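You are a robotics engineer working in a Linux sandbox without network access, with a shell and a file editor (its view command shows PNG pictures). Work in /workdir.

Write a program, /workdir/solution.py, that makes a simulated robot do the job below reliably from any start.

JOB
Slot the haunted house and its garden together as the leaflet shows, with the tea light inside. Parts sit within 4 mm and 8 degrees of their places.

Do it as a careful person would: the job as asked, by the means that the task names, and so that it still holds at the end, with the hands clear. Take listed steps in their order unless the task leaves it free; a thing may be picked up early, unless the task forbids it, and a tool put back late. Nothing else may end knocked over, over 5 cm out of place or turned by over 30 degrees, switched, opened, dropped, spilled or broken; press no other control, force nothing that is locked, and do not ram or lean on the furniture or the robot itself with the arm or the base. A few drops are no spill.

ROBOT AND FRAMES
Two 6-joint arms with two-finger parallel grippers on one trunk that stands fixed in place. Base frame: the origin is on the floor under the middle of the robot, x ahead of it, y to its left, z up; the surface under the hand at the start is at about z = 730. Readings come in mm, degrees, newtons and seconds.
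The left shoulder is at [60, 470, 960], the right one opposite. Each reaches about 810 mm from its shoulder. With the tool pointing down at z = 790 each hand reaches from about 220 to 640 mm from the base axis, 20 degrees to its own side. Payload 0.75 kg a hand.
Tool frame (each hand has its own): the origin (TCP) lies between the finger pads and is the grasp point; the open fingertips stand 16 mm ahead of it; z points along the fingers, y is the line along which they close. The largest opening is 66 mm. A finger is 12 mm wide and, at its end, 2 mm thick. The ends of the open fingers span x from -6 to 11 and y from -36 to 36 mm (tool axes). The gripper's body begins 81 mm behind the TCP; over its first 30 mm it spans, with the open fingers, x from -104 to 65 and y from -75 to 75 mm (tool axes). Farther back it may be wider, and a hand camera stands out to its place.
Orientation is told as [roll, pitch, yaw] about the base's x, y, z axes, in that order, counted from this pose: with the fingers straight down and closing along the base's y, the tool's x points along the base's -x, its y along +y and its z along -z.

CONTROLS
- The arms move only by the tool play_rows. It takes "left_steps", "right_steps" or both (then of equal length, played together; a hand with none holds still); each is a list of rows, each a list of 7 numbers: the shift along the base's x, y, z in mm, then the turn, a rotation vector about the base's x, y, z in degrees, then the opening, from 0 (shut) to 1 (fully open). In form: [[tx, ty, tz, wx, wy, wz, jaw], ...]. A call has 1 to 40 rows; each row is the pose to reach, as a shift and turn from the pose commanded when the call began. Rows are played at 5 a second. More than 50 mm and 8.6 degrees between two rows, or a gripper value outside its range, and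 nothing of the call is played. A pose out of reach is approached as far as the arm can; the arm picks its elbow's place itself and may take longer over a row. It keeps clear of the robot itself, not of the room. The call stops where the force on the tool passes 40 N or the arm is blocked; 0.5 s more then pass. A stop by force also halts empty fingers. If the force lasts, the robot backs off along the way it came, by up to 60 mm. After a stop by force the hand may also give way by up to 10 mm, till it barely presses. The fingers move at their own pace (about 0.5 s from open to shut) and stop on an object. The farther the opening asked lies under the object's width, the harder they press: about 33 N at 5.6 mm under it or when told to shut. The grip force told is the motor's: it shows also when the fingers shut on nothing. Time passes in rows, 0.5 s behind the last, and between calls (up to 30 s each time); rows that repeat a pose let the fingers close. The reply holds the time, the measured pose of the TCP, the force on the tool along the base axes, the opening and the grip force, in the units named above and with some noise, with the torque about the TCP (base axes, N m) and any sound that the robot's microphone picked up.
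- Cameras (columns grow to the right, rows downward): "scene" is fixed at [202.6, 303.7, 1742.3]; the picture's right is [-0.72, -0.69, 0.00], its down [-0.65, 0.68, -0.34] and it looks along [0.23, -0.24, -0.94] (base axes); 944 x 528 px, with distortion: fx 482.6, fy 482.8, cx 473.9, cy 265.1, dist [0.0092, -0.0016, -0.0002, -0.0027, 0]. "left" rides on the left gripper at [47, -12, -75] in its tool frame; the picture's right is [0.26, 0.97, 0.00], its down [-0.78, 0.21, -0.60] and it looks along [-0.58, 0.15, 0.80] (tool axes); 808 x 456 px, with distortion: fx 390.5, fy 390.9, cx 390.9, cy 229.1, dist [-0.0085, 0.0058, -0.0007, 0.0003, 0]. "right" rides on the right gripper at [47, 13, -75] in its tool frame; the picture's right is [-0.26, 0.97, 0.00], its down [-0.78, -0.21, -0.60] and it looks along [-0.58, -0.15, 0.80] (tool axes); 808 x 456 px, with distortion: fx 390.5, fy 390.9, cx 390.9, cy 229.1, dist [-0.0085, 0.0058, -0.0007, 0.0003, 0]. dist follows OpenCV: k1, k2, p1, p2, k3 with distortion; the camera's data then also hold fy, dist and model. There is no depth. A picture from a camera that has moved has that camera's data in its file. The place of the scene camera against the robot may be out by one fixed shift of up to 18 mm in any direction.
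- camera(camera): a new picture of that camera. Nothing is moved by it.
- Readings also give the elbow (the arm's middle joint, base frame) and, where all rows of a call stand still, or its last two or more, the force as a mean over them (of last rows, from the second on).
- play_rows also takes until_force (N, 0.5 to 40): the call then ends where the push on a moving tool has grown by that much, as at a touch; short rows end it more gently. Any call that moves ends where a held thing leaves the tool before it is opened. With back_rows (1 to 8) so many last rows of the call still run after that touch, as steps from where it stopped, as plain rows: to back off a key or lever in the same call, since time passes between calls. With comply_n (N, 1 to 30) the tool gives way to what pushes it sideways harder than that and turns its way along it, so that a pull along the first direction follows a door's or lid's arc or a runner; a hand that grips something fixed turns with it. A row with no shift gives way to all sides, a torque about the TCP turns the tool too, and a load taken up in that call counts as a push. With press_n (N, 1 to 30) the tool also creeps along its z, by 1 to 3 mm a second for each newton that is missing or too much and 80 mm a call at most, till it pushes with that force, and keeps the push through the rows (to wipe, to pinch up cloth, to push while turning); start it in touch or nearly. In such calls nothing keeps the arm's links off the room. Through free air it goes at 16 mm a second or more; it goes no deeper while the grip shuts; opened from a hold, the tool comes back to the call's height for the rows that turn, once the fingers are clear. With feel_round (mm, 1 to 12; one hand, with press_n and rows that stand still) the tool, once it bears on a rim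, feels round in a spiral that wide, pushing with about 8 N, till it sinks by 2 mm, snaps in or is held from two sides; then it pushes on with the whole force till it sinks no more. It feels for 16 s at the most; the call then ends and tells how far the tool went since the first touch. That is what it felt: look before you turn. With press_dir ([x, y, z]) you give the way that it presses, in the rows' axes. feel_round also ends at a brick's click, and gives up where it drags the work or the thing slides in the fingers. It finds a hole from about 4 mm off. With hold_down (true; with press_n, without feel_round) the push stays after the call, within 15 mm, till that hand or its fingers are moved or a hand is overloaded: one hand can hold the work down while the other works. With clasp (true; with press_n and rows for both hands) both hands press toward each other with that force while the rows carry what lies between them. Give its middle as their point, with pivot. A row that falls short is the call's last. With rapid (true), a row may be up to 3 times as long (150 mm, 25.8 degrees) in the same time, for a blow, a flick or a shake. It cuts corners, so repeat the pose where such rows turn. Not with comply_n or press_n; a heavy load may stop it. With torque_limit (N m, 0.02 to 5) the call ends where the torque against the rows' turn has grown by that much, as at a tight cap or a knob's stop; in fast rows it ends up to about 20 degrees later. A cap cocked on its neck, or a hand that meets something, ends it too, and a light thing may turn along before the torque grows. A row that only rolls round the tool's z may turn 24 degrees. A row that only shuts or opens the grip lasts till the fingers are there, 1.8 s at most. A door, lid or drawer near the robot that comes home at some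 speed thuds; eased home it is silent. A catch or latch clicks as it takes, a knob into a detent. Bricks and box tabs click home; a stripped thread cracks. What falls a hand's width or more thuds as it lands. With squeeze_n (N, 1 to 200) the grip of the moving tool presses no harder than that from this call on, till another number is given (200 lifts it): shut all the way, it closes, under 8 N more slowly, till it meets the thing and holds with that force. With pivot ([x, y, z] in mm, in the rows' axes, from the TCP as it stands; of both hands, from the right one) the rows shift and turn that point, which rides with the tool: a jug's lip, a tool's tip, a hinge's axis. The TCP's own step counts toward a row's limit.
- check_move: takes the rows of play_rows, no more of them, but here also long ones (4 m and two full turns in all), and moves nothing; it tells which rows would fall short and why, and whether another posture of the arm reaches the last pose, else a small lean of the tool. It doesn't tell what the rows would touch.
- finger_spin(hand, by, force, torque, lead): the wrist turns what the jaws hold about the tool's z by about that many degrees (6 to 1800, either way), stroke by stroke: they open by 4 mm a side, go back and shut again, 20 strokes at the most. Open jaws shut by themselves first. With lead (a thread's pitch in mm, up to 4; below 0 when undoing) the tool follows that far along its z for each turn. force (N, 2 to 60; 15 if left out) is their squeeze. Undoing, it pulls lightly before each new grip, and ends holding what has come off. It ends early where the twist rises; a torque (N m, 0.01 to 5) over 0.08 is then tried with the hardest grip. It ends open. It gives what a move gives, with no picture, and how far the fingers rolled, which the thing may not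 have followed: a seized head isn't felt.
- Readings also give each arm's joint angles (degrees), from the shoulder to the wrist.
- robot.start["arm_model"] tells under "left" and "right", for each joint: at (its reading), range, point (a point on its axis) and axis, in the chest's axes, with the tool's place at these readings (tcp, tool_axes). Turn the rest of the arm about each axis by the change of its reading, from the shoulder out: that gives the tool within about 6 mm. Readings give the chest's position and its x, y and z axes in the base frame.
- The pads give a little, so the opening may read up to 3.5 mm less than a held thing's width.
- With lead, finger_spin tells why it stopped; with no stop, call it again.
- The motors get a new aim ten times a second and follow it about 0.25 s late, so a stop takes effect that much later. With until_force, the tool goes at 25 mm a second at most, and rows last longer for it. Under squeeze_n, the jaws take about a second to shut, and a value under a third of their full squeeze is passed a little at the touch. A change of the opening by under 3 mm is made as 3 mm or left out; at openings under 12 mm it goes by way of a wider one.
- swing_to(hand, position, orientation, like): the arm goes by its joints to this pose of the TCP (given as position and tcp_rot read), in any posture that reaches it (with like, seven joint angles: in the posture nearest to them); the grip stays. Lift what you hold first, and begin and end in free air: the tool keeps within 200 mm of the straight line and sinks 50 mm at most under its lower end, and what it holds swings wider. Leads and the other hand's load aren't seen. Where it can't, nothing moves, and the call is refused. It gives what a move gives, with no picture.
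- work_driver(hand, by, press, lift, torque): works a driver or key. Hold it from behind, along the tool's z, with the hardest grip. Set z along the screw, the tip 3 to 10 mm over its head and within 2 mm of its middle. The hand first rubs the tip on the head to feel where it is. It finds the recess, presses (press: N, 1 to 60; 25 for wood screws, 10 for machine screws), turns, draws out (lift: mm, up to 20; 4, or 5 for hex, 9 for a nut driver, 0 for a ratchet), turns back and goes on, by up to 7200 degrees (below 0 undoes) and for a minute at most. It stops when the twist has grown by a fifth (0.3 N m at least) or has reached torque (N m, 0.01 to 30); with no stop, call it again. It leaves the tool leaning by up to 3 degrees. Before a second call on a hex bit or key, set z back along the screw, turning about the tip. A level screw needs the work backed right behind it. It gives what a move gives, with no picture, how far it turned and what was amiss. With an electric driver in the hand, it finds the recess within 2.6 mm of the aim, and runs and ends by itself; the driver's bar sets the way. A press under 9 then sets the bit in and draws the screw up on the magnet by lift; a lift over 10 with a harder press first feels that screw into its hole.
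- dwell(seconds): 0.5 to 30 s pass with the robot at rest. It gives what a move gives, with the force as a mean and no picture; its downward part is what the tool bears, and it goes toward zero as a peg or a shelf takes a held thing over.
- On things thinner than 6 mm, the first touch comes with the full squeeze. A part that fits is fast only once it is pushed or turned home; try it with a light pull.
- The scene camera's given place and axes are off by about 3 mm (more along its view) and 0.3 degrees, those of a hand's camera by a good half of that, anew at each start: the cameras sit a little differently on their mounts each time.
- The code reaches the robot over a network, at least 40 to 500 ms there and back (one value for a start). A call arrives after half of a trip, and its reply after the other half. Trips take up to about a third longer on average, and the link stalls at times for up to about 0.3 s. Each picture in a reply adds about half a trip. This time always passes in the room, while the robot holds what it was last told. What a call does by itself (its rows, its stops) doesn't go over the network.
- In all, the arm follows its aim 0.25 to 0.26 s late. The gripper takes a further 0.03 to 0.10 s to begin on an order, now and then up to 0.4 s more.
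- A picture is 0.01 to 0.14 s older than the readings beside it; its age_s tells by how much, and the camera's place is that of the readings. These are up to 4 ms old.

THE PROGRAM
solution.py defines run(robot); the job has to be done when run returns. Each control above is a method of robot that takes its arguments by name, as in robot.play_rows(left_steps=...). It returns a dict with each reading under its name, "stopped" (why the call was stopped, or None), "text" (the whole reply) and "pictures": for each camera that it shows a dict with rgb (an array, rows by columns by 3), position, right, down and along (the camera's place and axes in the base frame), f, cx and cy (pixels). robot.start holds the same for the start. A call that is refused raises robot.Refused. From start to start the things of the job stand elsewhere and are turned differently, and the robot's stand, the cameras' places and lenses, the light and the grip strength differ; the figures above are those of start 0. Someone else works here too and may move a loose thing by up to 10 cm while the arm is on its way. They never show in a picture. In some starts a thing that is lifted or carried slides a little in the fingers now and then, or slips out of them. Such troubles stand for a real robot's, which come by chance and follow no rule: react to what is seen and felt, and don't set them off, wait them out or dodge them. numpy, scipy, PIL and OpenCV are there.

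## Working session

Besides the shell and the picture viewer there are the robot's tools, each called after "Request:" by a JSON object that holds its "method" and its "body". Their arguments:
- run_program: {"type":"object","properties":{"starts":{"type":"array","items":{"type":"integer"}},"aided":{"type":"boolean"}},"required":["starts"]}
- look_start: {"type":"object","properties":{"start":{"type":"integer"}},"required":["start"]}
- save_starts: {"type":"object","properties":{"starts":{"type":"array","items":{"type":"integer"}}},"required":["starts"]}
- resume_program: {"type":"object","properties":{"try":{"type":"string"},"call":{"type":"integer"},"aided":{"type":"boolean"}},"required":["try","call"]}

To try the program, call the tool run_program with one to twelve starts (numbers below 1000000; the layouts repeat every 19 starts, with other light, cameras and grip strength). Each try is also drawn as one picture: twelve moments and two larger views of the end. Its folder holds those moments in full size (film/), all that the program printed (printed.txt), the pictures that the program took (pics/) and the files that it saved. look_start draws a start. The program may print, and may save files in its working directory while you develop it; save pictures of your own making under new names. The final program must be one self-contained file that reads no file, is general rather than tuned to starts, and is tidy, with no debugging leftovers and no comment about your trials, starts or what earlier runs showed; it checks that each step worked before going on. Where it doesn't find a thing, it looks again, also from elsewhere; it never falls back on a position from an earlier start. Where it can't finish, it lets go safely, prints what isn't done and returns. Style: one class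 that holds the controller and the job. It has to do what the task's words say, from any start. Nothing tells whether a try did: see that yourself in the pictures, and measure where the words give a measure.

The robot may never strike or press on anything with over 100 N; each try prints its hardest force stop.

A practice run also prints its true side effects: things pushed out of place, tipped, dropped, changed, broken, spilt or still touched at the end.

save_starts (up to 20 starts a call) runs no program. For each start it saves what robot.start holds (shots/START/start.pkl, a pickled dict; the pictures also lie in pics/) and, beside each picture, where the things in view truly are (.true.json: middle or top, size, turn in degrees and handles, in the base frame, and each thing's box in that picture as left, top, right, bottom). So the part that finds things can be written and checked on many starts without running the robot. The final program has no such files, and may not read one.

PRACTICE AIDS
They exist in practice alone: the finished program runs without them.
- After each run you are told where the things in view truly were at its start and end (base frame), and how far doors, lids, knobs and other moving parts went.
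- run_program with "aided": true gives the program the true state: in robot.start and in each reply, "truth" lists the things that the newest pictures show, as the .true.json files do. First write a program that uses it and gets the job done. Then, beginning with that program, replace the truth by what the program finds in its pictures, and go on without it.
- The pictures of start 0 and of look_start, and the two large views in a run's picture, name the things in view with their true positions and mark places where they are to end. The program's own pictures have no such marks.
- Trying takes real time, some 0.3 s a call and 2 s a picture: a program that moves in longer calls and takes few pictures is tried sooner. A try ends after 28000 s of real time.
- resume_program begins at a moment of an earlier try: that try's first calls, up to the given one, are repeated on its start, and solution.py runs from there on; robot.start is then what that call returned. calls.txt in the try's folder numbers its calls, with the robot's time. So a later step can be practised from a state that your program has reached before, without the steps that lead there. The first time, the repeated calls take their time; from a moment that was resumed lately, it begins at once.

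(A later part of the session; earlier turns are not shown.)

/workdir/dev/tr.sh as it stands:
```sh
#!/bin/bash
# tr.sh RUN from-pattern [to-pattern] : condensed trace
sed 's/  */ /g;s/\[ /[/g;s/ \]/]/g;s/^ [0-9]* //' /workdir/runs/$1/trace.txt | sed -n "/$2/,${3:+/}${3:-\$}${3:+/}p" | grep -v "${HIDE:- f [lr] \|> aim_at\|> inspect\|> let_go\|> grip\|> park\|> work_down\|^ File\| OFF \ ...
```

```bash
cd /workdir; for s in 100 104; do echo "=== $s"; W=190 HIDE=' f [lr] \|> aim_at\|> park\|^ File\| grip [lr]\|> let_go\|> inspect' dev/tr.sh 032_start$s "TASK 8" "TASK 9" | awk '!(/ OFF /&&p==$0){print} {p=$0}' | head -75; done
```

```text
=== 100
c346 TASK 8 cap cpu 97
c346 > set_part cap
c346 > keep_track cap
c349 M103 ok [111] 153/0.97 | cap 153/0.97 [0.6 -3.2 -1.8 -0.5 0.5 0.]
c349 OFF cap [-199.21 -370.91 -104.84 -0.34 0.85 -23.65]
c349 > advance cap cap
c349 PLAN cap right straight 3.9 tcp [8. 0. 14.] dir [-0.64 0. -0.77]
c352 M104 ok [112] 116/0.83 | cap 116/0.83 [-1.3 -1.5 0. -3. -1.1 0.]
c354 OFF cap [372.35 -202.52 -105.73 -0.74 -3.48 -23.77]
c354 > lift right
c355 > seat right cap
c355 OFF cap [371.84 -202.8 -77.28 -0.59 -3.52 -23.67]
c361 M105 ok [113, 114] 1227/0.89 | cap 99/0.80 73/0.72 [-0.4 0.7 -1.8 2.5 3.5 0.1] | tower 0/0.00 172/0.80 [-2.2 -0.2 3.3 0. -0.1 -0.4] | base 156/1.00 414/0.98 [-0.1 -3. 3.2 0.1 -0. -0.4]
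c361 OFF cap [-4. -1.35 17.85 2.19 3.24 0.49]
c361 > nest right
c362 at [0. -1.1 -6. -0.3 0.1 -0.1] aim [0. 0. -6. 0. 0. 0.]
c362 > work_down right cap
c363 at [-1.1 -0.1 1.2 0.1 0.2 0.3] aim [0. 0. -3. 0. 0. 0.]
c366 M106 ok [115, 116] 1197/0.92 | cap 95/0.83 75/0.74 [0.2 0.1 -0.1 0.2 -1.6 0.] | tower 0/0.00 159/0.95 [0.2 0.6 0.4 -0.6 1.2 0.2] | base 168/1.00 389/0.98 [-0.3 -0.1 0.1 -0.1 -0.1 -0.]
c366 OFF cap [-0.85 0.16 6.49 -0.52 -0.21 0.02]
c366 > nest right
c367 at [-0.4 -2.1 -5.1 -0.4 0.1 -0.2] aim [0. 0. -6. 0. 0. 0.]
c367 > work_down right cap
c368 at [-3.4 1.7 -0.1 0.4 0.5 0.4] aim [0. 0. -3. 0. 0. 0.]
c371 M107 ok [117, 118] 1148/0.93 | cap 87/0.79 97/0.95 [0.5 -0. 0.5 -0.3 -2.9 0.1] | tower 0/0.00 138/0.97 [0.1 0.4 -0.1 1.3 1.4 0.1] | base 130/1.00 395/0.97 [0.2 0.1 -0.7 -0. 0.3 0.]
c371 OFF cap [-1.25 -1.29 2.53 1.19 -1.21 0.12]
c371 > wiggle right cap
c372 at [-2.4 -1.3 5. -0.7 0.4 0.] aim [0. 0. -1.5 0. 0. 0.]
c372 > work_down right cap
c373 at [-0.6 -0.6 1. 0.2 0.4 0.5] aim [0. 0. -3. 0. 0. 0.]
c376 M108 ok [119, 120] 1144/0.94 | cap 93/0.85 96/0.94 [0.2 -0.1 0.1 -0.3 -1.5 0.1] | tower 0/0.00 137/0.99 [-0.4 -0.3 0.6 -0.2 0.7 0.2] | base 119/1.00 401/0.97 [-0. 0. 0.3 0. 0. -0.]
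c376 OFF cap [-0.92 -0.89 1.18 -0.25 -0.69 0.44]
c380 M109 BAD [121] 833/0.83 | cap 33/0.26 [0. 0. 0. -0. 0. -0.] | base 383/0.93 [0. 0. 0. -0. 0. -0.]
c380 > keep_track cap
c384 M110 BAD [122] 852/0.87 | cap 39/0.31 [0. 0. 0. -0. 0. -0.] | base 377/0.99 [0. 0. 0. -0. 0. -0.]
c386 M111 BAD [123] 747/0.73 | cap 4/0.03 [0. 0. 0. -0. 0. -0.] | base 447/0.94 [0. 0. 0. -0. 0. -0.]
c389 M112 ok [124] 1358/0.92 | base 713/0.95 [-0. 0.8 -1.2 -0.5 -0.1 0.2]
c391 M113 BAD [125] 877/0.83 | cap 38/0.30 [-0. -0. -0. -0. 0. 0.] | base 397/0.96 [0. 0. 0. 0. 0. -0.]
c393 M114 BAD [126] 851/0.77 | cap 33/0.26 [-0. -0. -0. -0. 0. 0.] | base 486/0.95 [0. 0. 0. 0. 0. -0.]
c393 > seek cap
c395 M115 ok [127] 600/0.96 | base 299/0.97 [0.1 0.6 -0.7 0.3 -0.2 -0.] | rack 0/0.00 [0. 0. 0. -0. 0. -0.] | rack 163/0.99 [-0.5 -0.5 -1.2 -0.2 0. -0.1]
c395 R cap [127] 0.61 [407.6 58.6 744.2 -0.1 -1.2 13.6]
c395 R cap [127] 0.29 [401.7 99.1 754.8 36.8 45.2 -90.1]
c395 R cap [127] 0.36 [368.2 82.5 761. -12.3 112.3 6.5]
c398 M116 BAD [128] 4/0.03 | cap 4/0.03 [0. 0. 0. 0. -0. -0.]
c401 M117 BAD [129] 3/0.03 | cap 3/0.03 [0. 0. 0. 0. -0. -0.]
c401 R cap [127] 0.63 [406.7 84.8 759.7 0.2 -1.5 13.9]
c401 R cap [127] 0.35 [416.4 57.5 767.7 -50.1 37.6 114.8]
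c403 M118 BAD [130] 17/0.13 | cap 17/0.13 [-0. -0. 0. -0. -0. 0.]
c405 M119 BAD [131] 17/0.13 | cap 17/0.13 [-0. -0. 0. -0. -0. 0.]
c407 M120 ok [132] 900/0.87 | base 326/0.88 [2. -1.2 2.5 -0.1 -0.4 -0.3] | rack 0/0.00 [0. 0. 0. -0. 0. -0.] | rack 98/0.98 [1.8 -0.6 0.3 -0.2 -0.1 0.3]
c409 M121 ok [133] 1131/0.90 | base 269/0.96 [-1.7 0.5 -1.8 -0.1 0.7 0.1] | rack 0/0.00 [0.4 -1. 2.7 0.1 -0.1 -0.4] | rack 158/1.00 [-1.1 -0.3 0.7 0. 0.2 -0.5]
c411 M122 ok [134] 817/0.86 | base 353/0.93 [-0.3 0.6 0.6 0.2 -0.3 0.1] | rack 0/0.00 [0. 0. 0. 0. 0. -0.] | rack 101/0.89 [-0.7 0.6 0.3 -0.1 0. 0.1]
c411 R cap [134] 0.33 [559.7 124.8 746.1 0.2 -1.1 -21.6]
c411 R cap [134] 0.41 [541.7 119.1 762.7 0.8 -1.2 -18.1]
c413 M123 ok [135] 1422/0.89 | base 346/0.96 [0.7 -0.2 0.2 -0.2 -0. -0.1] | rack 0/0.00 [0. 0. 0. 0. 0. -0.] | rack 327/0.96 [1.1 -0.7 -0.8 -0.1 -0.1 -0.1]
c415 M124 ok [136] 601/0.93 | base 107/0.98 [-0.8 0.4 -0.5 0.3 0. 0.1] | rack 0/0.00 [0. 0. 0. 0. 0. -0.] | rack 252/0.97 [-0.6 0.9 0.4 0.2 0.1 0.1]
c417 M125 ok [137] 1361/0.90 | base 757/0.96 [0.3 -0.3 0.3 -0.2 0.1 0.] | rack 0/0.00 [0. 0. 0. 0. 0. -0.] | rack 20/0.95 [0.1 -0.4 -0. 0. 0. -0.3]
c419 M126 ok [138] 1721/0.92 | base 790/0.95 [0.9 -0.7 0.6 -0.1 -0.1 -0.1] | rack 228/0.99 [1. 1.5 0.9 -0.1 -0.2 0.7] | rack 121/0.99 [-1. -1.4 0.2 -0.2 0.1 0.2]
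c422 M127 ok [139] 1325/0.93 | base 320/0.97 [-0.6 0.3 -0.6 -0.1 0.3 0.1] | rack 231/1.00 [-0.2 0.5 -1.7 -0. 0.2 -0.1] | rack 0/0.00 [0. 0. 0. -0. 0. 0.]
c424 M128 ok [140] 301/0.91 | base 0/0.00 [0. 0. 0. 0. -0. 0.] | rack 0/0.00 [0. 0. 0. 0. -0. -0.] | rack 217/0.91 [0.3 4.5 2.6 0.4 1.4 0.2]
c426 M129 ok [141] 1749/0.92 | base 687/0.95 [-1. -0.6 -0.4 -0. 0. 0.1] | rack 160/0.99 [-1.6 1. 0.2 -0.3 0.2 -0.3] | rack 204/0.98 [-1.6 -2.8 -2.2 0.1 -1.2 0.1]
c428 M130 ok [142] 970/0.90 | base 169/0.95 [0.8 0.9 0.4 0.3 0.1 0.1] | rack 0/0.00 [0. 0. 0. 0. 0. 0.] | rack 302/0.98 [1.5 -0.6 0.9 -0.1 -0.2 0.]
c430 M131 ok [143] 221/0.99 | base 0/0.00 [0. 0. 0. 0. 0. -0.] | rack 0/0.00 [0. 0. 0. 0. 0. 0.] | rack 130/0.99 [0.8 1.4 -2.1 0. -0.1 -0.1]
c432 M132 ok [144] 962/0.93 | base 138/0.99 [1.1 -0.7 0.1 -0.2 0.1 -0.] | rack 341/0.99 [1.4 -1.7 -0.5 0.2 -0.1 0.2] | rack 0/0.00 [0. 0. 0. 0. 0. -0.]
c434 M133 ok [145] 140/0.97 | base 32/0.94 [-2.3 1.2 -0. -0. 0. 0.4] | rack 0/0.00 [0. 0. 0. 0. 0. -0.] | rack 76/1.00 [-1.5 0.4 -0.2 0.1 -0. -0.1]
c436 M134 ok [146] 762/0.85 | base 0/0.00 [0. 0. 0. 0. -0. 0.] | rack 278/1.00 [-1. -0.5 -0.4 0.3 0.1 -0.1] | rack 0/0.00 [0. 0. 0. 0. 0. -0.]
c438 M135 ok [147] 454/0.92 | base 157/0.97 [1.3 -2.5 -0.7 -0.2 0.1 -0.3] | rack 186/0.96 [-0.7 1.6 -0.4 0.2 -0. 0.4] | rack 0/0.00 [0. 0. 0. 0. 0. -0.]
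c440 M136 ok [148] 30/1.00 | base 0/0.00 [0. 0. 0. -0. -0. 0.] | rack 0/0.00 [0. 0. 0. -0. 0. -0.] | rack 30/1.00 [0.7 0. -0. -0. -0. 0.1]
c442 M137 ok [149] 179/0.93 | base 0/0.00 [0. 0. 0. -0. -0. 0.] | rack 0/0.00 [0. 0. 0. -0. 0. -0.] | rack 131/1.00 [-1.2 0. -0.4 -0. -0.1 0.1]
c444 M138 ok [150] 339/0.89 | base 0/0.00 [0. 0. 0. -0. -0. 0.] | rack 131/0.94 [0.6 -1. -0.3 -0.2 -0.2 -0.2] | rack 0/0.00 [0. 0. 0. 0. -0. 0.]
c446 M139 ok [151] 510/0.89 | base 0/0.00 [0. 0. 0. -0. -0. 0.] | rack 180/0.99 [0.8 -1.5 3.3 -0.9 -1.1 -0.3] | rack 0/0.00 [0. 0. 0. 0. -0. 0.]
c448 M140 BAD [152] 0/0.00 | base 0/0.00 [0. 0. 0. -0. -0. 0.] | rack 0/0.00 [0. 0. 0. 0. 0. 0.] | rack 0/0.00 [0. -0. 0. 0. -0. 0.]
c450 M141 ok [153] 128/0.86 | base 0/0.00 [0. 0. 0. -0. -0. 0.] | rack 56/0.85 [-1.6 0.3 -2. 0.3 0.4 0.] | rack 0/0.00 [0. 0. 0. 0. -0. 0.]
c452 M142 ok [154] 53/1.00 | base 0/0.00 [0. 0. 0. -0. -0. 0.] | rack 39/1.00 [-2.6 -3.3 1. -0.2 0.1 0.5] | rack 0/0.00 [0. 0. 0. 0. -0. 0.]
=== 104
c335 TASK 8 cap cpu 91
c335 > set_part cap
c335 > keep_track cap
c338 M99 ok [104] 132/0.94 | cap 132/0.94 [1.1 -1.2 1.6 -0.2 0. -1.4]
c338 OFF cap [163.43 -232.29 -109.6 1.46 0.8 -10.79]
c338 > advance cap cap
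c338 PLAN cap right straight 15.2 tcp [5. 0. 15.] dir [-0.26 0. -0.97]
c338 PLAN cap right straight 5.3 tcp [7. 0. 15.] dir [-0.5 0. -0.87]
c338 PLAN cap right straight 4.2 tcp [6. 0. 16.] dir [-0.42 0. -0.91]
c338 PLAN cap right straight 6.5 tcp [6. 0. 17.] dir [-0.34 0. -0.94]
c338 > drag rack
c338 > keep_track rack
c340 M100 ok [105] 846/0.85 | rack 260/1.00 [0.8 0.4 1.6 0.2 0.4 0.1]
c343 M101 ok [106] 206/0.87 | ghost 32/0.80 [-0.7 -0.7 -0.7 -0.6 0.1 -0.1] | rack 22/1.00 [-0.3 -0.5 -1. -0. -0.1 -0.2]
c347 M102 ok [107] 182/0.69 | rack 34/0.94 [4. -1.8 0.1 0. -0.1 1.9]
c349 M103 ok [108] 218/0.84 | rack 37/1.00 [-0.3 1.7 -0.1 -0.1 -0.3 0.3]
c352 > keep_track rack
c355 M104 ok [109] 819/0.78 | rack 251/1.00 [-0.1 1. -1. 0.2 0.6 0.]
c355 OFF cap [163.43 -232.29 -109.6 1.46 0.8 -10.79]
c355 > keep_track cap
c357 M105 ok [110] 126/0.95 | cap 126/0.95 [-1. 3.1 -0.2 -0.6 -0.4 0.1]
c357 OFF cap [163.01 -229. -109.73 0.79 0.47 -10.65]
c357 > advance cap cap
c357 PLAN cap right straight 4.8 tcp [6. 0. 16.] dir [-0.42 0. -0.91]
c361 M106 ok [111] 132/1.00 | cap 132/1.00 [0.9 -1.7 -0.1 0.2 0.3 -0.1]
c363 OFF cap [-165.38 230.4 -109.94 -1.25 -0.62 -10.63]
c363 > lift right
c364 > seat right cap
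c364 OFF cap [-164.68 230.34 -81.34 -1.13 -1.08 -10.53]
c370 M107 ok [112, 113] 909/0.89 | cap 95/0.85 84/0.88 [2.8 0.8 -1.2 1.4 -1.9 -0.1] | tower 0/0.00 191/0.84 [-1.1 1.1 1.4 0.1 0.3 -0.1] | base 139/1.00 17/0.81 [-0.4 -0.5 1.1 0.2 0.3 -0.1]
c370 OFF cap [0.32 -0.12 20.55 1.38 -1.61 -0.01]
c370 > nest right
c371 at [0.8 -0.1 -5.9 0.2 -0.2 0.2] aim [0. 0. -6. 0. 0. 0.]
c371 > work_down right cap
c372 at [0.7 1.4 0.6 -0.1 0.2 -0.2] aim [0. 0. -3. 0. 0. 0.]
c375 M108 ok [114, 115] 803/0.92 | cap 91/0.81 77/0.80 [0. 0. 0.1 -0. -0.1 0.1] | tower 0/0.00 150/1.00 [0.2 0.2 -0.3 -0.7 0.2 0.1] | base 116/1.00 17/0.85 [-0.1 0.3 -0.1 -0. 0.1 0.]
c375 OFF cap [-0.72 0.18 3.12 0.6 0. -0.24]
c375 > wiggle right cap
c376 at [-1. 3.2 10. 0.8 1. -0.2] aim [0. 0. -0.9 0. 0. 0.]
c376 > work_down right cap
c377 at [-2.8 2.4 9.2 0.7 1.2 -0.1] aim [0. 0. -1. 0. 0. 0.]
c380 M109 ok [116, 117] 893/0.89 | cap 89/0.81 73/0.75 [0.4 -0. 0.4 -0.1 -2.2 0.2] | tower 0/0.00 169/0.85 [-0.8 -0.5 -0.1 -0.5 -0.1 0.] | base 216/0.99 19/0.90 [-0.2 0. 0.3 -0. -0.1 0.1]
c380 OFF cap [-2.75 2.16 10.32 1.16 -0.73 -0.1]
c380 > nest right
c381 at [1.4 0.3 -8. -0.2 -0.3 -0.2] aim [0. 0. -6. 0. 0. 0.]
c381 > work_down right cap
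c382 at [-1.2 0.9 1.2 0.1 0.5 -0.4] aim [0. 0. -3. 0. 0. 0.]
c385 M110 ok [118, 119] 906/0.93 | cap 79/0.73 84/0.88 [0.2 0. -0.2 0. -1.7 0.2] | tower 0/0.00 146/0.99 [-0. -0.1 -0.3 -0.9 -0.2 0.1] | base 242/0.99 18/0.82 [0.2 -0.2 -0.5 -0.1 -0. 0.]
c385 OFF cap [-1.68 -0.89 1.8 0.9 -0.94 -0.31]
c385 > wiggle right cap
c386 at [0.7 1.3 1.3 -0.1 0.2 -0.2] aim [0. 0. -2.2 0. 0. 0.]
c386 > work_down right cap
c387 at [-0.9 1.2 1.1 0.1 0.7 -0.3] aim [0. 0. -3. 0. 0. 0.]
c390 M111 ok [120, 121] 933/0.93 | cap 77/0.69 88/0.91 [0.2 0. -0.1 0.1 -1.5 0.1] | tower 0/0.00 145/0.98 [-0.2 0. 0.5 -0.7 -0.2 -0.1] | base 273/1.00 19/0.86 [-0. -0.2 0.1 0. 0. -0.]
c390 OFF cap [-1.57 -0.76 1.39 0.78 -0.61 -0.09]
c394 M112 BAD [122] 377/0.66 | cap 30/0.24 [0. 0. 0. -0. 0. -0.] | base 18/0.86 [0. 0. 0. -0. -0. 0.]
c394 > keep_track cap
c397 M113 BAD [123] 617/0.67 | cap 17/0.11 [0. 0. 0. -0. 0. -0.] | base 281/0.90 [0. 0. 0. -0. -0. 0.]
c399 M114 BAD [124] 512/0.81 | cap 40/0.31 [0. 0. 0. -0. 0. -0.] | base 264/0.98 [0. 0. 0. -0. -0. 0.]
c401 M115 ok [125] 1202/0.90 | base 758/0.93 [1.3 -0.1 -0.8 -0.2 -0.1 -0.]
c403 M116 BAD [126] 412/0.73 | cap 41/0.32 [0. 0. 0. -0. -0. -0.] | base 235/0.91 [0. 0. 0. 0. 0. -0.]
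c405 M117 BAD [127] 357/0.69 | cap 42/0.33 [0. 0. 0. -0. -0. -0.] | base 214/0.91 [0. 0. 0. 0. 0. -0.]
c405 > seek cap
c407 M118 ok [128] 782/0.82 | base 347/0.89 [-1. 0.3 1.1 0.2 0.2 -0.] | rack 64/0.96 [-0.1 -1.1 -0.5 -0.4 -0.1 0.] | rack 0/0.00 [0. 0. 0. -0. 0. 0.]
c407 R cap [128] 0.58 [557.2 2.3 745.8 0. -1. -11.6]
c407 R cap [128] 0.25 [572.2 3.3 752.3 -78.9 -0. 158.3]
c409 M119 BAD [129] 0/0.00 | cap 0/0.00 [0. 0. 0. 0. -0. -0.]
c411 M120 BAD [130] 0/0.00 | cap 0/0.00 [0. 0. 0. 0. -0. -0.]
c411 R cap [128] 0.67 [556.7 -7.5 763.1 0.6 -2.2 -21.7]
c411 R cap [128] 0.26 [534.6 -48. 769. -39.4 41.1 80.9]
c411 R cap [128] 0.46 [559.9 -22.1 776.5 -89.1 79.2 49.9]
c414 M121 BAD [131] 9/0.07 | cap 9/0.07 [0. -0. 0. -0. 0. 0.]
c416 M122 BAD [132] 3/0.02 | cap 3/0.02 [0. -0. 0. -0. 0. 0.]
c418 M123 ok [133] 976/0.87 | base 433/0.95 [-0.2 0.4 -0.9 -0.1 0.1 -0.] | rack 0/0.00 [0.5 -0. -0.6 0.1 -0.1 0.2] | rack 10/0.91 [0.2 -0.3 0.3 -0. -0. -0.]
c420 M124 ok [134] 1309/0.92 | base 434/1.00 [0.4 -0.6 0.2 0.1 -0.1 0.] | rack 242/0.98 [-1.2 0.1 1.1 -0. 0.1 -0.3] | rack 0/0.00 [0. 0. 0. -0. 0. -0.]
```

```bash
cd /workdir; cat dev/ov.py; python3 - <<'E'
import cv2,numpy as np
def g(r,n): return cv2.imread(f'/workdir/runs/{r}/ov/{n:03d}.jpg')
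rows=[]
for r,ns in (('032_start100',(108,109,110,113)),('032_start104',(111,112,113,114))):
    ims=[]
    for n in ns:
        im=g(r,n); im=im[:,-808:]
        ims.append(im[30:400,220:600])
    rows.append(np.hstack(ims))
cv2.imwrite('/workdir/pics/g.png',np.vstack(rows))
E
```

```text
import sys;sys.path.insert(0,'/workdir/dev')
import cv2;from mont import mont
run,cols,scale=sys.argv[1],int(sys.argv[2]),float(sys.argv[3]);ims=[]
for n in sys.argv[4:]:
    im=cv2.imread(f'/workdir/runs/{run}/ov/%03d.jpg'%int(n))
    for k in range(0,im.shape[1],808):
        p=im[:,k:k+808].copy();cv2.putText(p,n,(5,30),0,1,(0,255,255),2);ims.append(p)
mont(ims,'/workdir/pics/g.png',cols,scale)
```

View /workdir/pics/g.png

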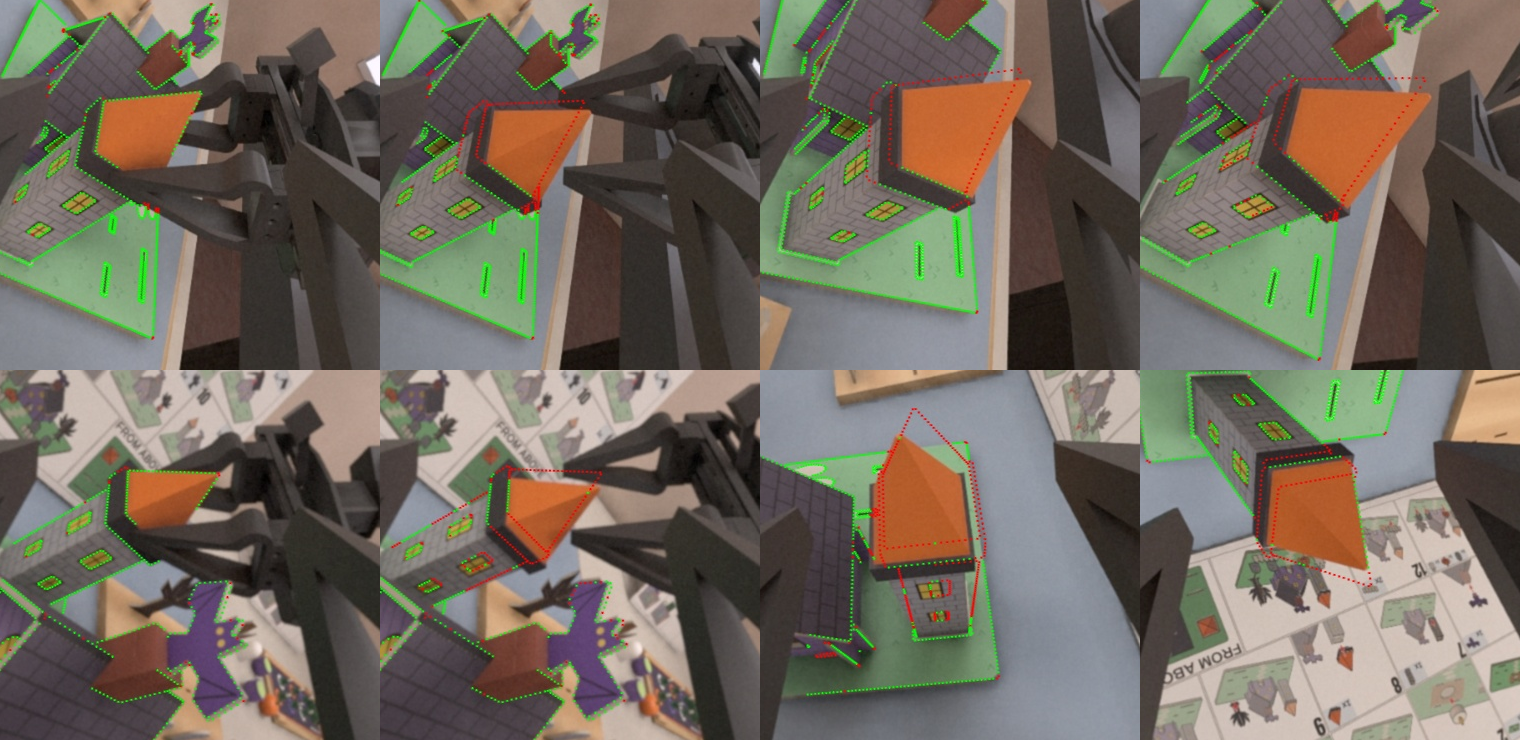

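```bash
cd /workdir; grep -n "^def " src/d_vision.py; sed -n '/^def best_shift/,/^def hits_of/p' src/d_vision.py | head -150; sed -n '/^def fit/,/^def [a-z_]*(/p' src/d_vision.py
```

```text
7:def tone(rgb):
12:def likeness(a, b):
17:def lit(colours, rise):
22:def make_view(picture, pose, gain, robot_bodies):
31:def screens_for(pose, robot_bodies):
37:def pixels(view, points):
43:def in_frame(view, spots, border=4):
48:def behind_block(eye, points, planes, margin):
61:def behind_sheet(eye, points, sheet, margin):
72:def hidden_by_things(eye, points, things, own=None):
89:def hidden_by_robot(view, points):
96:def expected_edges(view, thing, things, stride=1):
119:def sample(image, spots):
125:def contrast(tones, before, after):
133:def match_edges(edges, reach):
153:def evenly(count, most):
157:def edge_scores(view, spots, across, tones, gap):
164:def best_offset(view, edge_sets, reach):
177:def edge_equations(edges, nodes):
196:def fit(views, targets, things, free, search=0, reaches=(6, 4, 2.5, 2)):
230:def hits_of(result, thing=None, view=None):
237:def agreement(result, thing=None, view=None):
243:def rating_of(result, thing):
251:def foreseen_doubt(view, targets, things, free):
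263:def without_robot(view):
273:def key_colour(colour, height, radius, share):
278:def shows_key(view, poses, key):
289:def sightings(view, thing, things, tiles, attitudes, key):
def fit(views, targets, things, free, search=0, reaches=(6, 4, 2.5, 2)):
    """Moves the free frames until the targets' edges lie on those in the views.

    free lists (frame, how far it may be out along and about its own axes).
    """
    nodes, starts = [node for node, _ in free], [node.local for node, _ in free]
    prior = np.concatenate([doubt for _, doubt in free]).astype(float) ** -2
    for stage, reach in enumerate(reaches):
        edge_sets = []
        for view in views:
            shown = [expected_edges(view, thing, things) for thing in targets]
            shown = [edges for edges in shown if len(edges.spots)]
            for _, group in itertools.groupby(shown, lambda edges: id(root_of(edges.thing))):
                group = list(group)
                wide = search and not stage and sum(len(edges.spots) for edges in group) > 25
                offset = best_offset(view, group, search) if wide else 0
                for edges in group:
                    edges.spots = edges.spots + offset
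                    match_edges(edges, reach)
            edge_sets += shown
        for repeat in range(4):
            scale = search if search and not stage and not repeat else max(0.5, reach / 4)
            gone = [step_of(inverse(start) @ node.local) for start, node in zip(starts, nodes)]
            information, pull = np.diag(prior), -prior * np.concatenate(gone)
            for edges in edge_sets:
                slopes = edge_equations(edges, nodes)
                weight = edges.matched * edges.weight / (1 + (edges.miss / scale) ** 2)
                information += slopes.T @ (slopes * weight[:, None])
                pull += slopes.T @ (weight * edges.miss)
            for node, step in zip(nodes, np.linalg.solve(information, pull).reshape(-1, 6)):
                node.local = node.local @ moved(step)
    return Record(edges=edge_sets, information=information)


def hits_of(result, thing=None, view=None):
```

```bash
cd /workdir; f(){ W=${W:-170} HIDE=' f [lr] \|> aim_at\|> park\|^ File\|> let_go\|> inspect\|> keep\|> grip\|> work_down' dev/tr.sh $1 "TASK $2 " "TASK $(($2+1)) " | awk '!(/ OFF /&&p==$0){print} {p=$0}' | sed -n '/> seat/,$p' | head -${3:-60}; }; echo == 107; f 032_start107 12 62; echo == 97; f 032_start97 15 50
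```

```text
== 107
c473 > seat right gravestone
c473 OFF gravestone [-96.92 -72.41 29.79 -0.42 0.43 -1.84]
c478 M133 ok [148, 149] 1381/0.85 | gravestone 14/0.61 34/0.61 [0.6 -0.5 1.5 0.3 1.9 0.1] | base 195/0.95 701/0.96 [0.1 0.2 -0.1 0. -0.2 -0.1]
c478 grip right [-1.69 -0.64 -1.28 -0.27 1.86 0.01]
c478 OFF gravestone [1.38 0.55 22.94 0.52 1.38 0.14]
c478 > peck right
c479 at [-0.3 -0.9 -1.5 -0.1 -0.2 -0.2] aim [0. 0. -4. 0. 0. 0.]
c480 at [-0.3 -0.5 -5.3 -0.2 -0.3 -0.] aim [-0. 0. -7.2 0. 0. 0.]
c481 at [0.2 -1. 0.8 -0.1 -0.4 0.3] aim [0. 0. -3. 0. 0. 0.]
c484 M134 ok [150, 151] 1246/0.82 | gravestone 10/0.71 22/0.55 [0.2 -0. 3.1 -0.2 -3. -0.] | base 138/0.88 649/0.91 [-0.2 -0.1 0.4 -0. 0.1 -0.]
c484 grip right [-1.61 -0.59 -4.29 -0.03 -1.12 -0.02]
c484 OFF gravestone [0.1 -0.03 4.09 -0.46 -3.49 0.3]
c484 > wiggle right gravestone
c485 at [1. -1.4 3.3 -0.2 -0.2 -0.2] aim [0. -0. 0.1 0. 0. 0.]
c486 at [1.1 -1.4 3.1 -0.2 -0.5 -0.1] aim [0. 0. -3. 0. 0. 0.]
c489 M135 ok [152, 153] 1246/0.84 | gravestone 10/0.71 21/0.58 [0.2 -0.2 0.2 -0.4 -0.7 -0.] | base 135/0.86 648/0.91 [0.1 -0. -0.4 0.1 -0.1 -0.1]
c489 grip right [-1.56 -0.58 -4.41 0.38 -1.82 -0.11]
c489 OFF gravestone [0.76 -0.55 3.59 -0.56 -1.43 -0.11]
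c489 > wiggle right gravestone
c490 at [0.7 -1.3 3.7 -0.5 -0.4 -0.] aim [0. 0. -0.4 0. 0. 0.]
c491 at [1.1 -1.9 3.1 -0.3 -0.5 -0.3] aim [0. 0. -3. 0. 0. 0.]
c494 M136 ok [154, 155] 1229/0.84 | gravestone 10/0.71 23/0.64 [0.2 0. -0.3 -0.1 -0.9 -0.] | base 136/0.87 646/0.91 [0.1 -0.2 0.7 -0. 0.2 -0.]
c494 grip right [-1.32 -0.5 -4.07 0.47 -2.72 -0.11]
c494 OFF gravestone [0.91 -0.73 3.09 -0.34 -1.38 -0.31]
c494 > wiggle right gravestone
c495 at [-0.1 -0.2 2.7 -0.2 -0.2 -0.1] aim [0. 0. -0.9 0. 0. 0.]
c496 at [0.2 -0.5 2.6 0. -0.3 0.1] aim [0. 0. -3. 0. 0. 0.]
c499 M137 ok [156, 157] 1263/0.85 | gravestone 10/0.71 23/0.64 [-0.1 0. 0. 0. -0.1 -0.] | base 136/0.89 649/0.92 [1.1 -1. -0.1 0. 0. -0.2]
c499 grip right [-1.23 -0.5 -4.1 0.46 -2.83 -0.09]
c499 OFF gravestone [0.78 -0.6 3.16 0.11 -0.5 0.15]
c499 > wiggle right gravestone
c500 at [0.1 -0.7 2.7 -0.1 -0.2 -0.2] aim [0. 0. -0.8 0. 0. 0.]
c501 at [0.5 -0.9 2.5 -0.2 -0.4 -0.1] aim [0. 0. -3. 0. 0. 0.]
c504 M138 ok [158, 159] 1207/0.81 | gravestone 9/0.64 22/0.61 [0.1 -0.1 0.5 -0.1 -0.2 -0.] | base 135/0.88 650/0.91 [0.4 -0.6 -0.2 0. -0.1 -0.1]
c504 grip right [-1.31 -0.54 -4.57 0.55 -3.06 -0.08]
c504 OFF gravestone [0.79 -0.72 3.46 -0.25 -0.89 -0.1]
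c504 > wiggle right gravestone
c505 at [0. -0.2 3. -0. -0. -0.1] aim [0. 0. -0.5 0. 0. 0.]
c506 at [0.4 -0.6 2.8 -0. -0.4 -0.2] aim [0. 0. -3. 0. 0. 0.]
c509 M139 ok [160, 161] 1244/0.84 | gravestone 10/0.71 22/0.63 [0.2 0.1 -0.2 0. -0.9 0.] | base 137/0.90 654/0.92 [1. -1. -0.1 0. 0. -0.3]
c509 grip right [-1.12 -0.45 -4.31 0.54 -3.91 -0.1]
c509 OFF gravestone [0.83 -0.68 3.15 0.09 -1.37 0.03]
c509 > wiggle right gravestone
c510 at [0.4 -0.6 3.1 -0.2 -0.2 -0.] aim [0. 0. -0.9 0. 0. 0.]
c511 at [0.7 -1. 2.8 -0.2 -0.3 -0.2] aim [0. 0. -3. 0. 0. 0.]
c514 M140 ok [162, 163] 1225/0.84 | gravestone 9/0.60 22/0.61 [0.1 -0.1 0.6 -0.2 -0.8 -0.] | base 136/0.89 655/0.91 [0.7 -0.7 0.1 -0. -0. -0.1]
c514 grip right [-1.03 -0.47 -4.85 0.7 -4.69 -0.13]
c514 OFF gravestone [0.89 -0.72 3.76 -0.31 -1.22 -0.2]
c514 ! seat the gravestone doesn't go home
c514 > recover gravestone
c518 > find_in_hand right
c520 M141 ok [164] 40/0.71 | gravestone 40/0.71 [-1.6 -0.1 -4.5 0.4 2.3 0.4]
c522 M142 ok [165] 1656/0.86 | base 664/0.87 [0.5 -0.4 -0.2 -0.1 0. 0.1]
c522 > advance gravestone gravestone
c522 PLAN gravestone right straight 3.1 tcp [-3. 1. 31.] dir [0.22 0. -0.98]
c522 > seat right gravestone
c522 OFF gravestone [0.9 -2.88 39.47 -0.22 0.98 0.05]
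c526 M143 ok [166, 167] 1236/0.81 | gravestone 11/0.46 38/0.72 [1.3 0.4 1.5 0.4 -1. 0.1] | base 188/0.94 527/0.95 [-0.6 0.3 0.3 0. 0. -0.1]
c526 grip right [-1.77 -0.22 -4.72 0.25 -3.56 -0.13]
c526 OFF gravestone [-0.3 2.65 23.35 0.63 -0.89 -0.]
c526 > peck right
c527 at [1. 0.3 0.1 -0.4 -0.3 -0.] aim [0. 0. -4. 0. 0. 0.]
== 97
c600 > seat left fence
c600 OFF fence [254.5 -252.47 29.76 0.05 -0.14 -7.76]
c607 M158 ok [184, 185] 1457/0.82 | fence 21/0.64 141/0.88 [0.7 -2.1 2.3 -0.2 -0.3 0.1] | base 59/0.97 570/0.86 [0.5 0.2 -0.7 0. -0.1 0.]
c607 grip left [-1.01 -2.06 -2.16 0.17 -0.34 -0.09]
c607 OFF fence [-1.14 -2.98 23.37 -0.32 -0.26 0.17]
c607 > peck left
c608 at [0.7 0.9 1.9 -0.2 -0.2 0.1] aim [0. 0. -4. 0. 0. 0.]
c609 at [3.5 1.6 1.8 0.1 -0.9 0.1] aim [-0. 0. -7.2 0. 0. 0.]
c610 at [1.8 -0.5 2.1 0. -0.4 -0.1] aim [-0.5 -1. -4. 0. 0. 0.]
c611 at [2.6 0. 2.1 -0.1 -0.8 -0.] aim [-0.5 -1. -7.2 0. 0. 0.]
c612 at [-2.6 -1.8 2.3 0.1 0.1 -0.3] aim [-2.4 -1.2 -4. 0. 0. 0.]
c613 at [0.8 -0.4 2. 0. -0.7 0.1] aim [-2.4 -1.2 -7.2 0. 0. 0.]
c614 at [1.2 0.1 1.9 0.2 -0.5 -0.1] aim [-0.4 -0.4 -4. 0. 0. 0.]
c615 at [3.8 0.3 1.7 -0.1 -0.9 0.1] aim [-0.4 -0.4 -7.2 0. 0. 0.]
c616 at [-0.6 -1.7 2.1 0. -0.1 -0.1] aim [-1. -1.5 -4. 0. 0. 0.]
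c617 at [3.9 -0.8 1.7 -0.1 -0.8 0.2] aim [-1. -1.5 -7.2 0. 0. 0.]
c620 M159 ok [186, 187] 1374/0.81 | fence 16/0.50 129/0.81 [-0.1 -1.7 1.6 -0.5 0.9 -0.] | base 60/1.00 542/0.84 [0.6 -0.1 -0.1 -0. 0. 0.1]
c620 grip left [-1.47 -3.57 -3.7 0.7 0.54 -0.15]
c620 OFF fence [3.86 -2.2 14.42 -0.72 -0.17 0.]
c620 > peck left
c621 at [-0.2 -0. 3.1 0.1 -0.2 -0.1] aim [0. 0. -4. 0. 0. 0.]
c622 at [4.1 0.4 3.4 0. -1.1 0.2] aim [-0. 0. -7.2 0. 0. 0.]
c623 at [1.9 0.2 3.5 0.3 -0.6 0.1] aim [0.2 -0.6 -4. 0. 0. 0.]
c624 at [4. 0.4 3.4 -0.1 -1.1 0.1] aim [0.2 -0.6 -7.2 0. 0. 0.]
c625 at [0.7 -1.3 3.6 0.1 -0.6 0.1] aim [-1.5 -1.7 -4. 0. 0. 0.]
c626 at [2.4 -0.9 3.3 0.2 -1. 0.1] aim [-1.5 -1.7 -7.2 0. 0. 0.]
c627 at [1. 0.5 3.4 0.1 -0.6 0.1] aim [-0.5 -1.1 -4. 0. 0. 0.]
c628 at [3.7 1. 3.4 0.2 -1. 0.1] aim [-0.5 -1.1 -7.2 0. 0. 0.]
c629 at [-0.6 -1.1 3.5 0.3 -0.2 -0.2] aim [-1.5 -1.2 -4. 0. 0. 0.]
c630 at [2.6 -0.6 3.1 0.1 -1. 0.1] aim [-1.5 -1.2 -7.2 0. 0. 0.]
c633 M160 ok [188, 189] 1348/0.80 | fence 4/0.18 115/0.70 [0.2 -1.3 0.9 -0.3 1. -0.] | base 61/0.95 533/0.84 [1.1 0.3 -0. 0.1 0.1 0.]
c633 grip left [-2.11 -4.81 -4.47 1. 1.53 -0.18]
c633 OFF fence [1.45 -2.1 13.82 -0.4 -0.1 -0.01]
c633 > peck left
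c634 at [0.6 0.5 4.2 -0.1 -0.4 0.] aim [0. 0. -4. 0. 0. 0.]
c635 at [4.1 1.5 3.9 0.1 -1. 0.] aim [-0. 0. -7.2 0. 0. 0.]
c636 at [-0.7 -0.5 3.7 0.1 -0.2 0.] aim [-0.9 -0.8 -4. 0. 0. 0.]
c637 at [4.1 0.1 4. 0.1 -1.2 0.1] aim [-0.9 -0.8 -7.2 0. 0. 0.]
c638 at [0.5 1. 4.1 0.3 -0.5 -0.1] aim [-1.2 0.3 -4. 0. 0. 0.]
c639 at [3.5 1.7 4. 0. -0.9 0.] aim [-1.2 0.3 -7.2 0. 0. 0.]
c640 at [0.1 1.5 4.1 0.1 -0.1 0.1] aim [-0.3 1.1 -4. 0. 0. 0.]
c641 at [3.8 1.7 3.9 -0.1 -0.8 0.1] aim [-0.3 1.1 -7.2 0. 0. 0.]
c642 at [3.2 1.9 4. 0.3 -0.5 -0.1] aim [1. 1. -4. 0. 0. 0.]
c643 at [5. 1.9 3.8 0.1 -0.9 0.1] aim [1. 1. -7.2 0. 0. 0.]
c646 M161 ok [190, 191] 1382/0.80 | fence 4/0.21 110/0.67 [-0.5 0.5 0.1 0.6 1.1 0.2] | base 81/0.99 567/0.85 [0.8 0.3 -0.3 0. 0. 0.1]
c646 grip left [-1.99 -4.5 -4.55 0.37 2.63 -0.2]
c646 OFF fence [3.76 2.64 13.42 0.57 -0.04 0.17]
c646 > peck left
c647 at [0.4 1.4 4.1 0.1 -0.4 -0.] aim [0. 0. -4. 0. 0. 0.]
c648 at [3.6 1.6 4.1 0.1 -1.1 0.2] aim [-0. 0. -7.2 0. 0. 0.]
```

```bash
cd /workdir; python3 - <<'E'
import cv2,numpy as np
def g(r,n): return cv2.imread(f'/workdir/runs/{r}/ov/{n:03d}.jpg')
rows=[]
for r,ns in (('032_start107',(133,134)),('032_start97',(158,160))):
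    ims=[]
    for n in ns:
        im=g(r,n)
        a=im[130:400,270:560]; b=im[60:330,808+250:808+540]
        ims+= [cv2.resize(x,None,fx=1.7,fy=1.7,interpolation=cv2.INTER_CUBIC) for x in (a,b)]
    rows.append(np.hstack(ims))
cv2.imwrite('/workdir/pics/g.png',np.vstack(rows))
E
```

```text
(no output)
```

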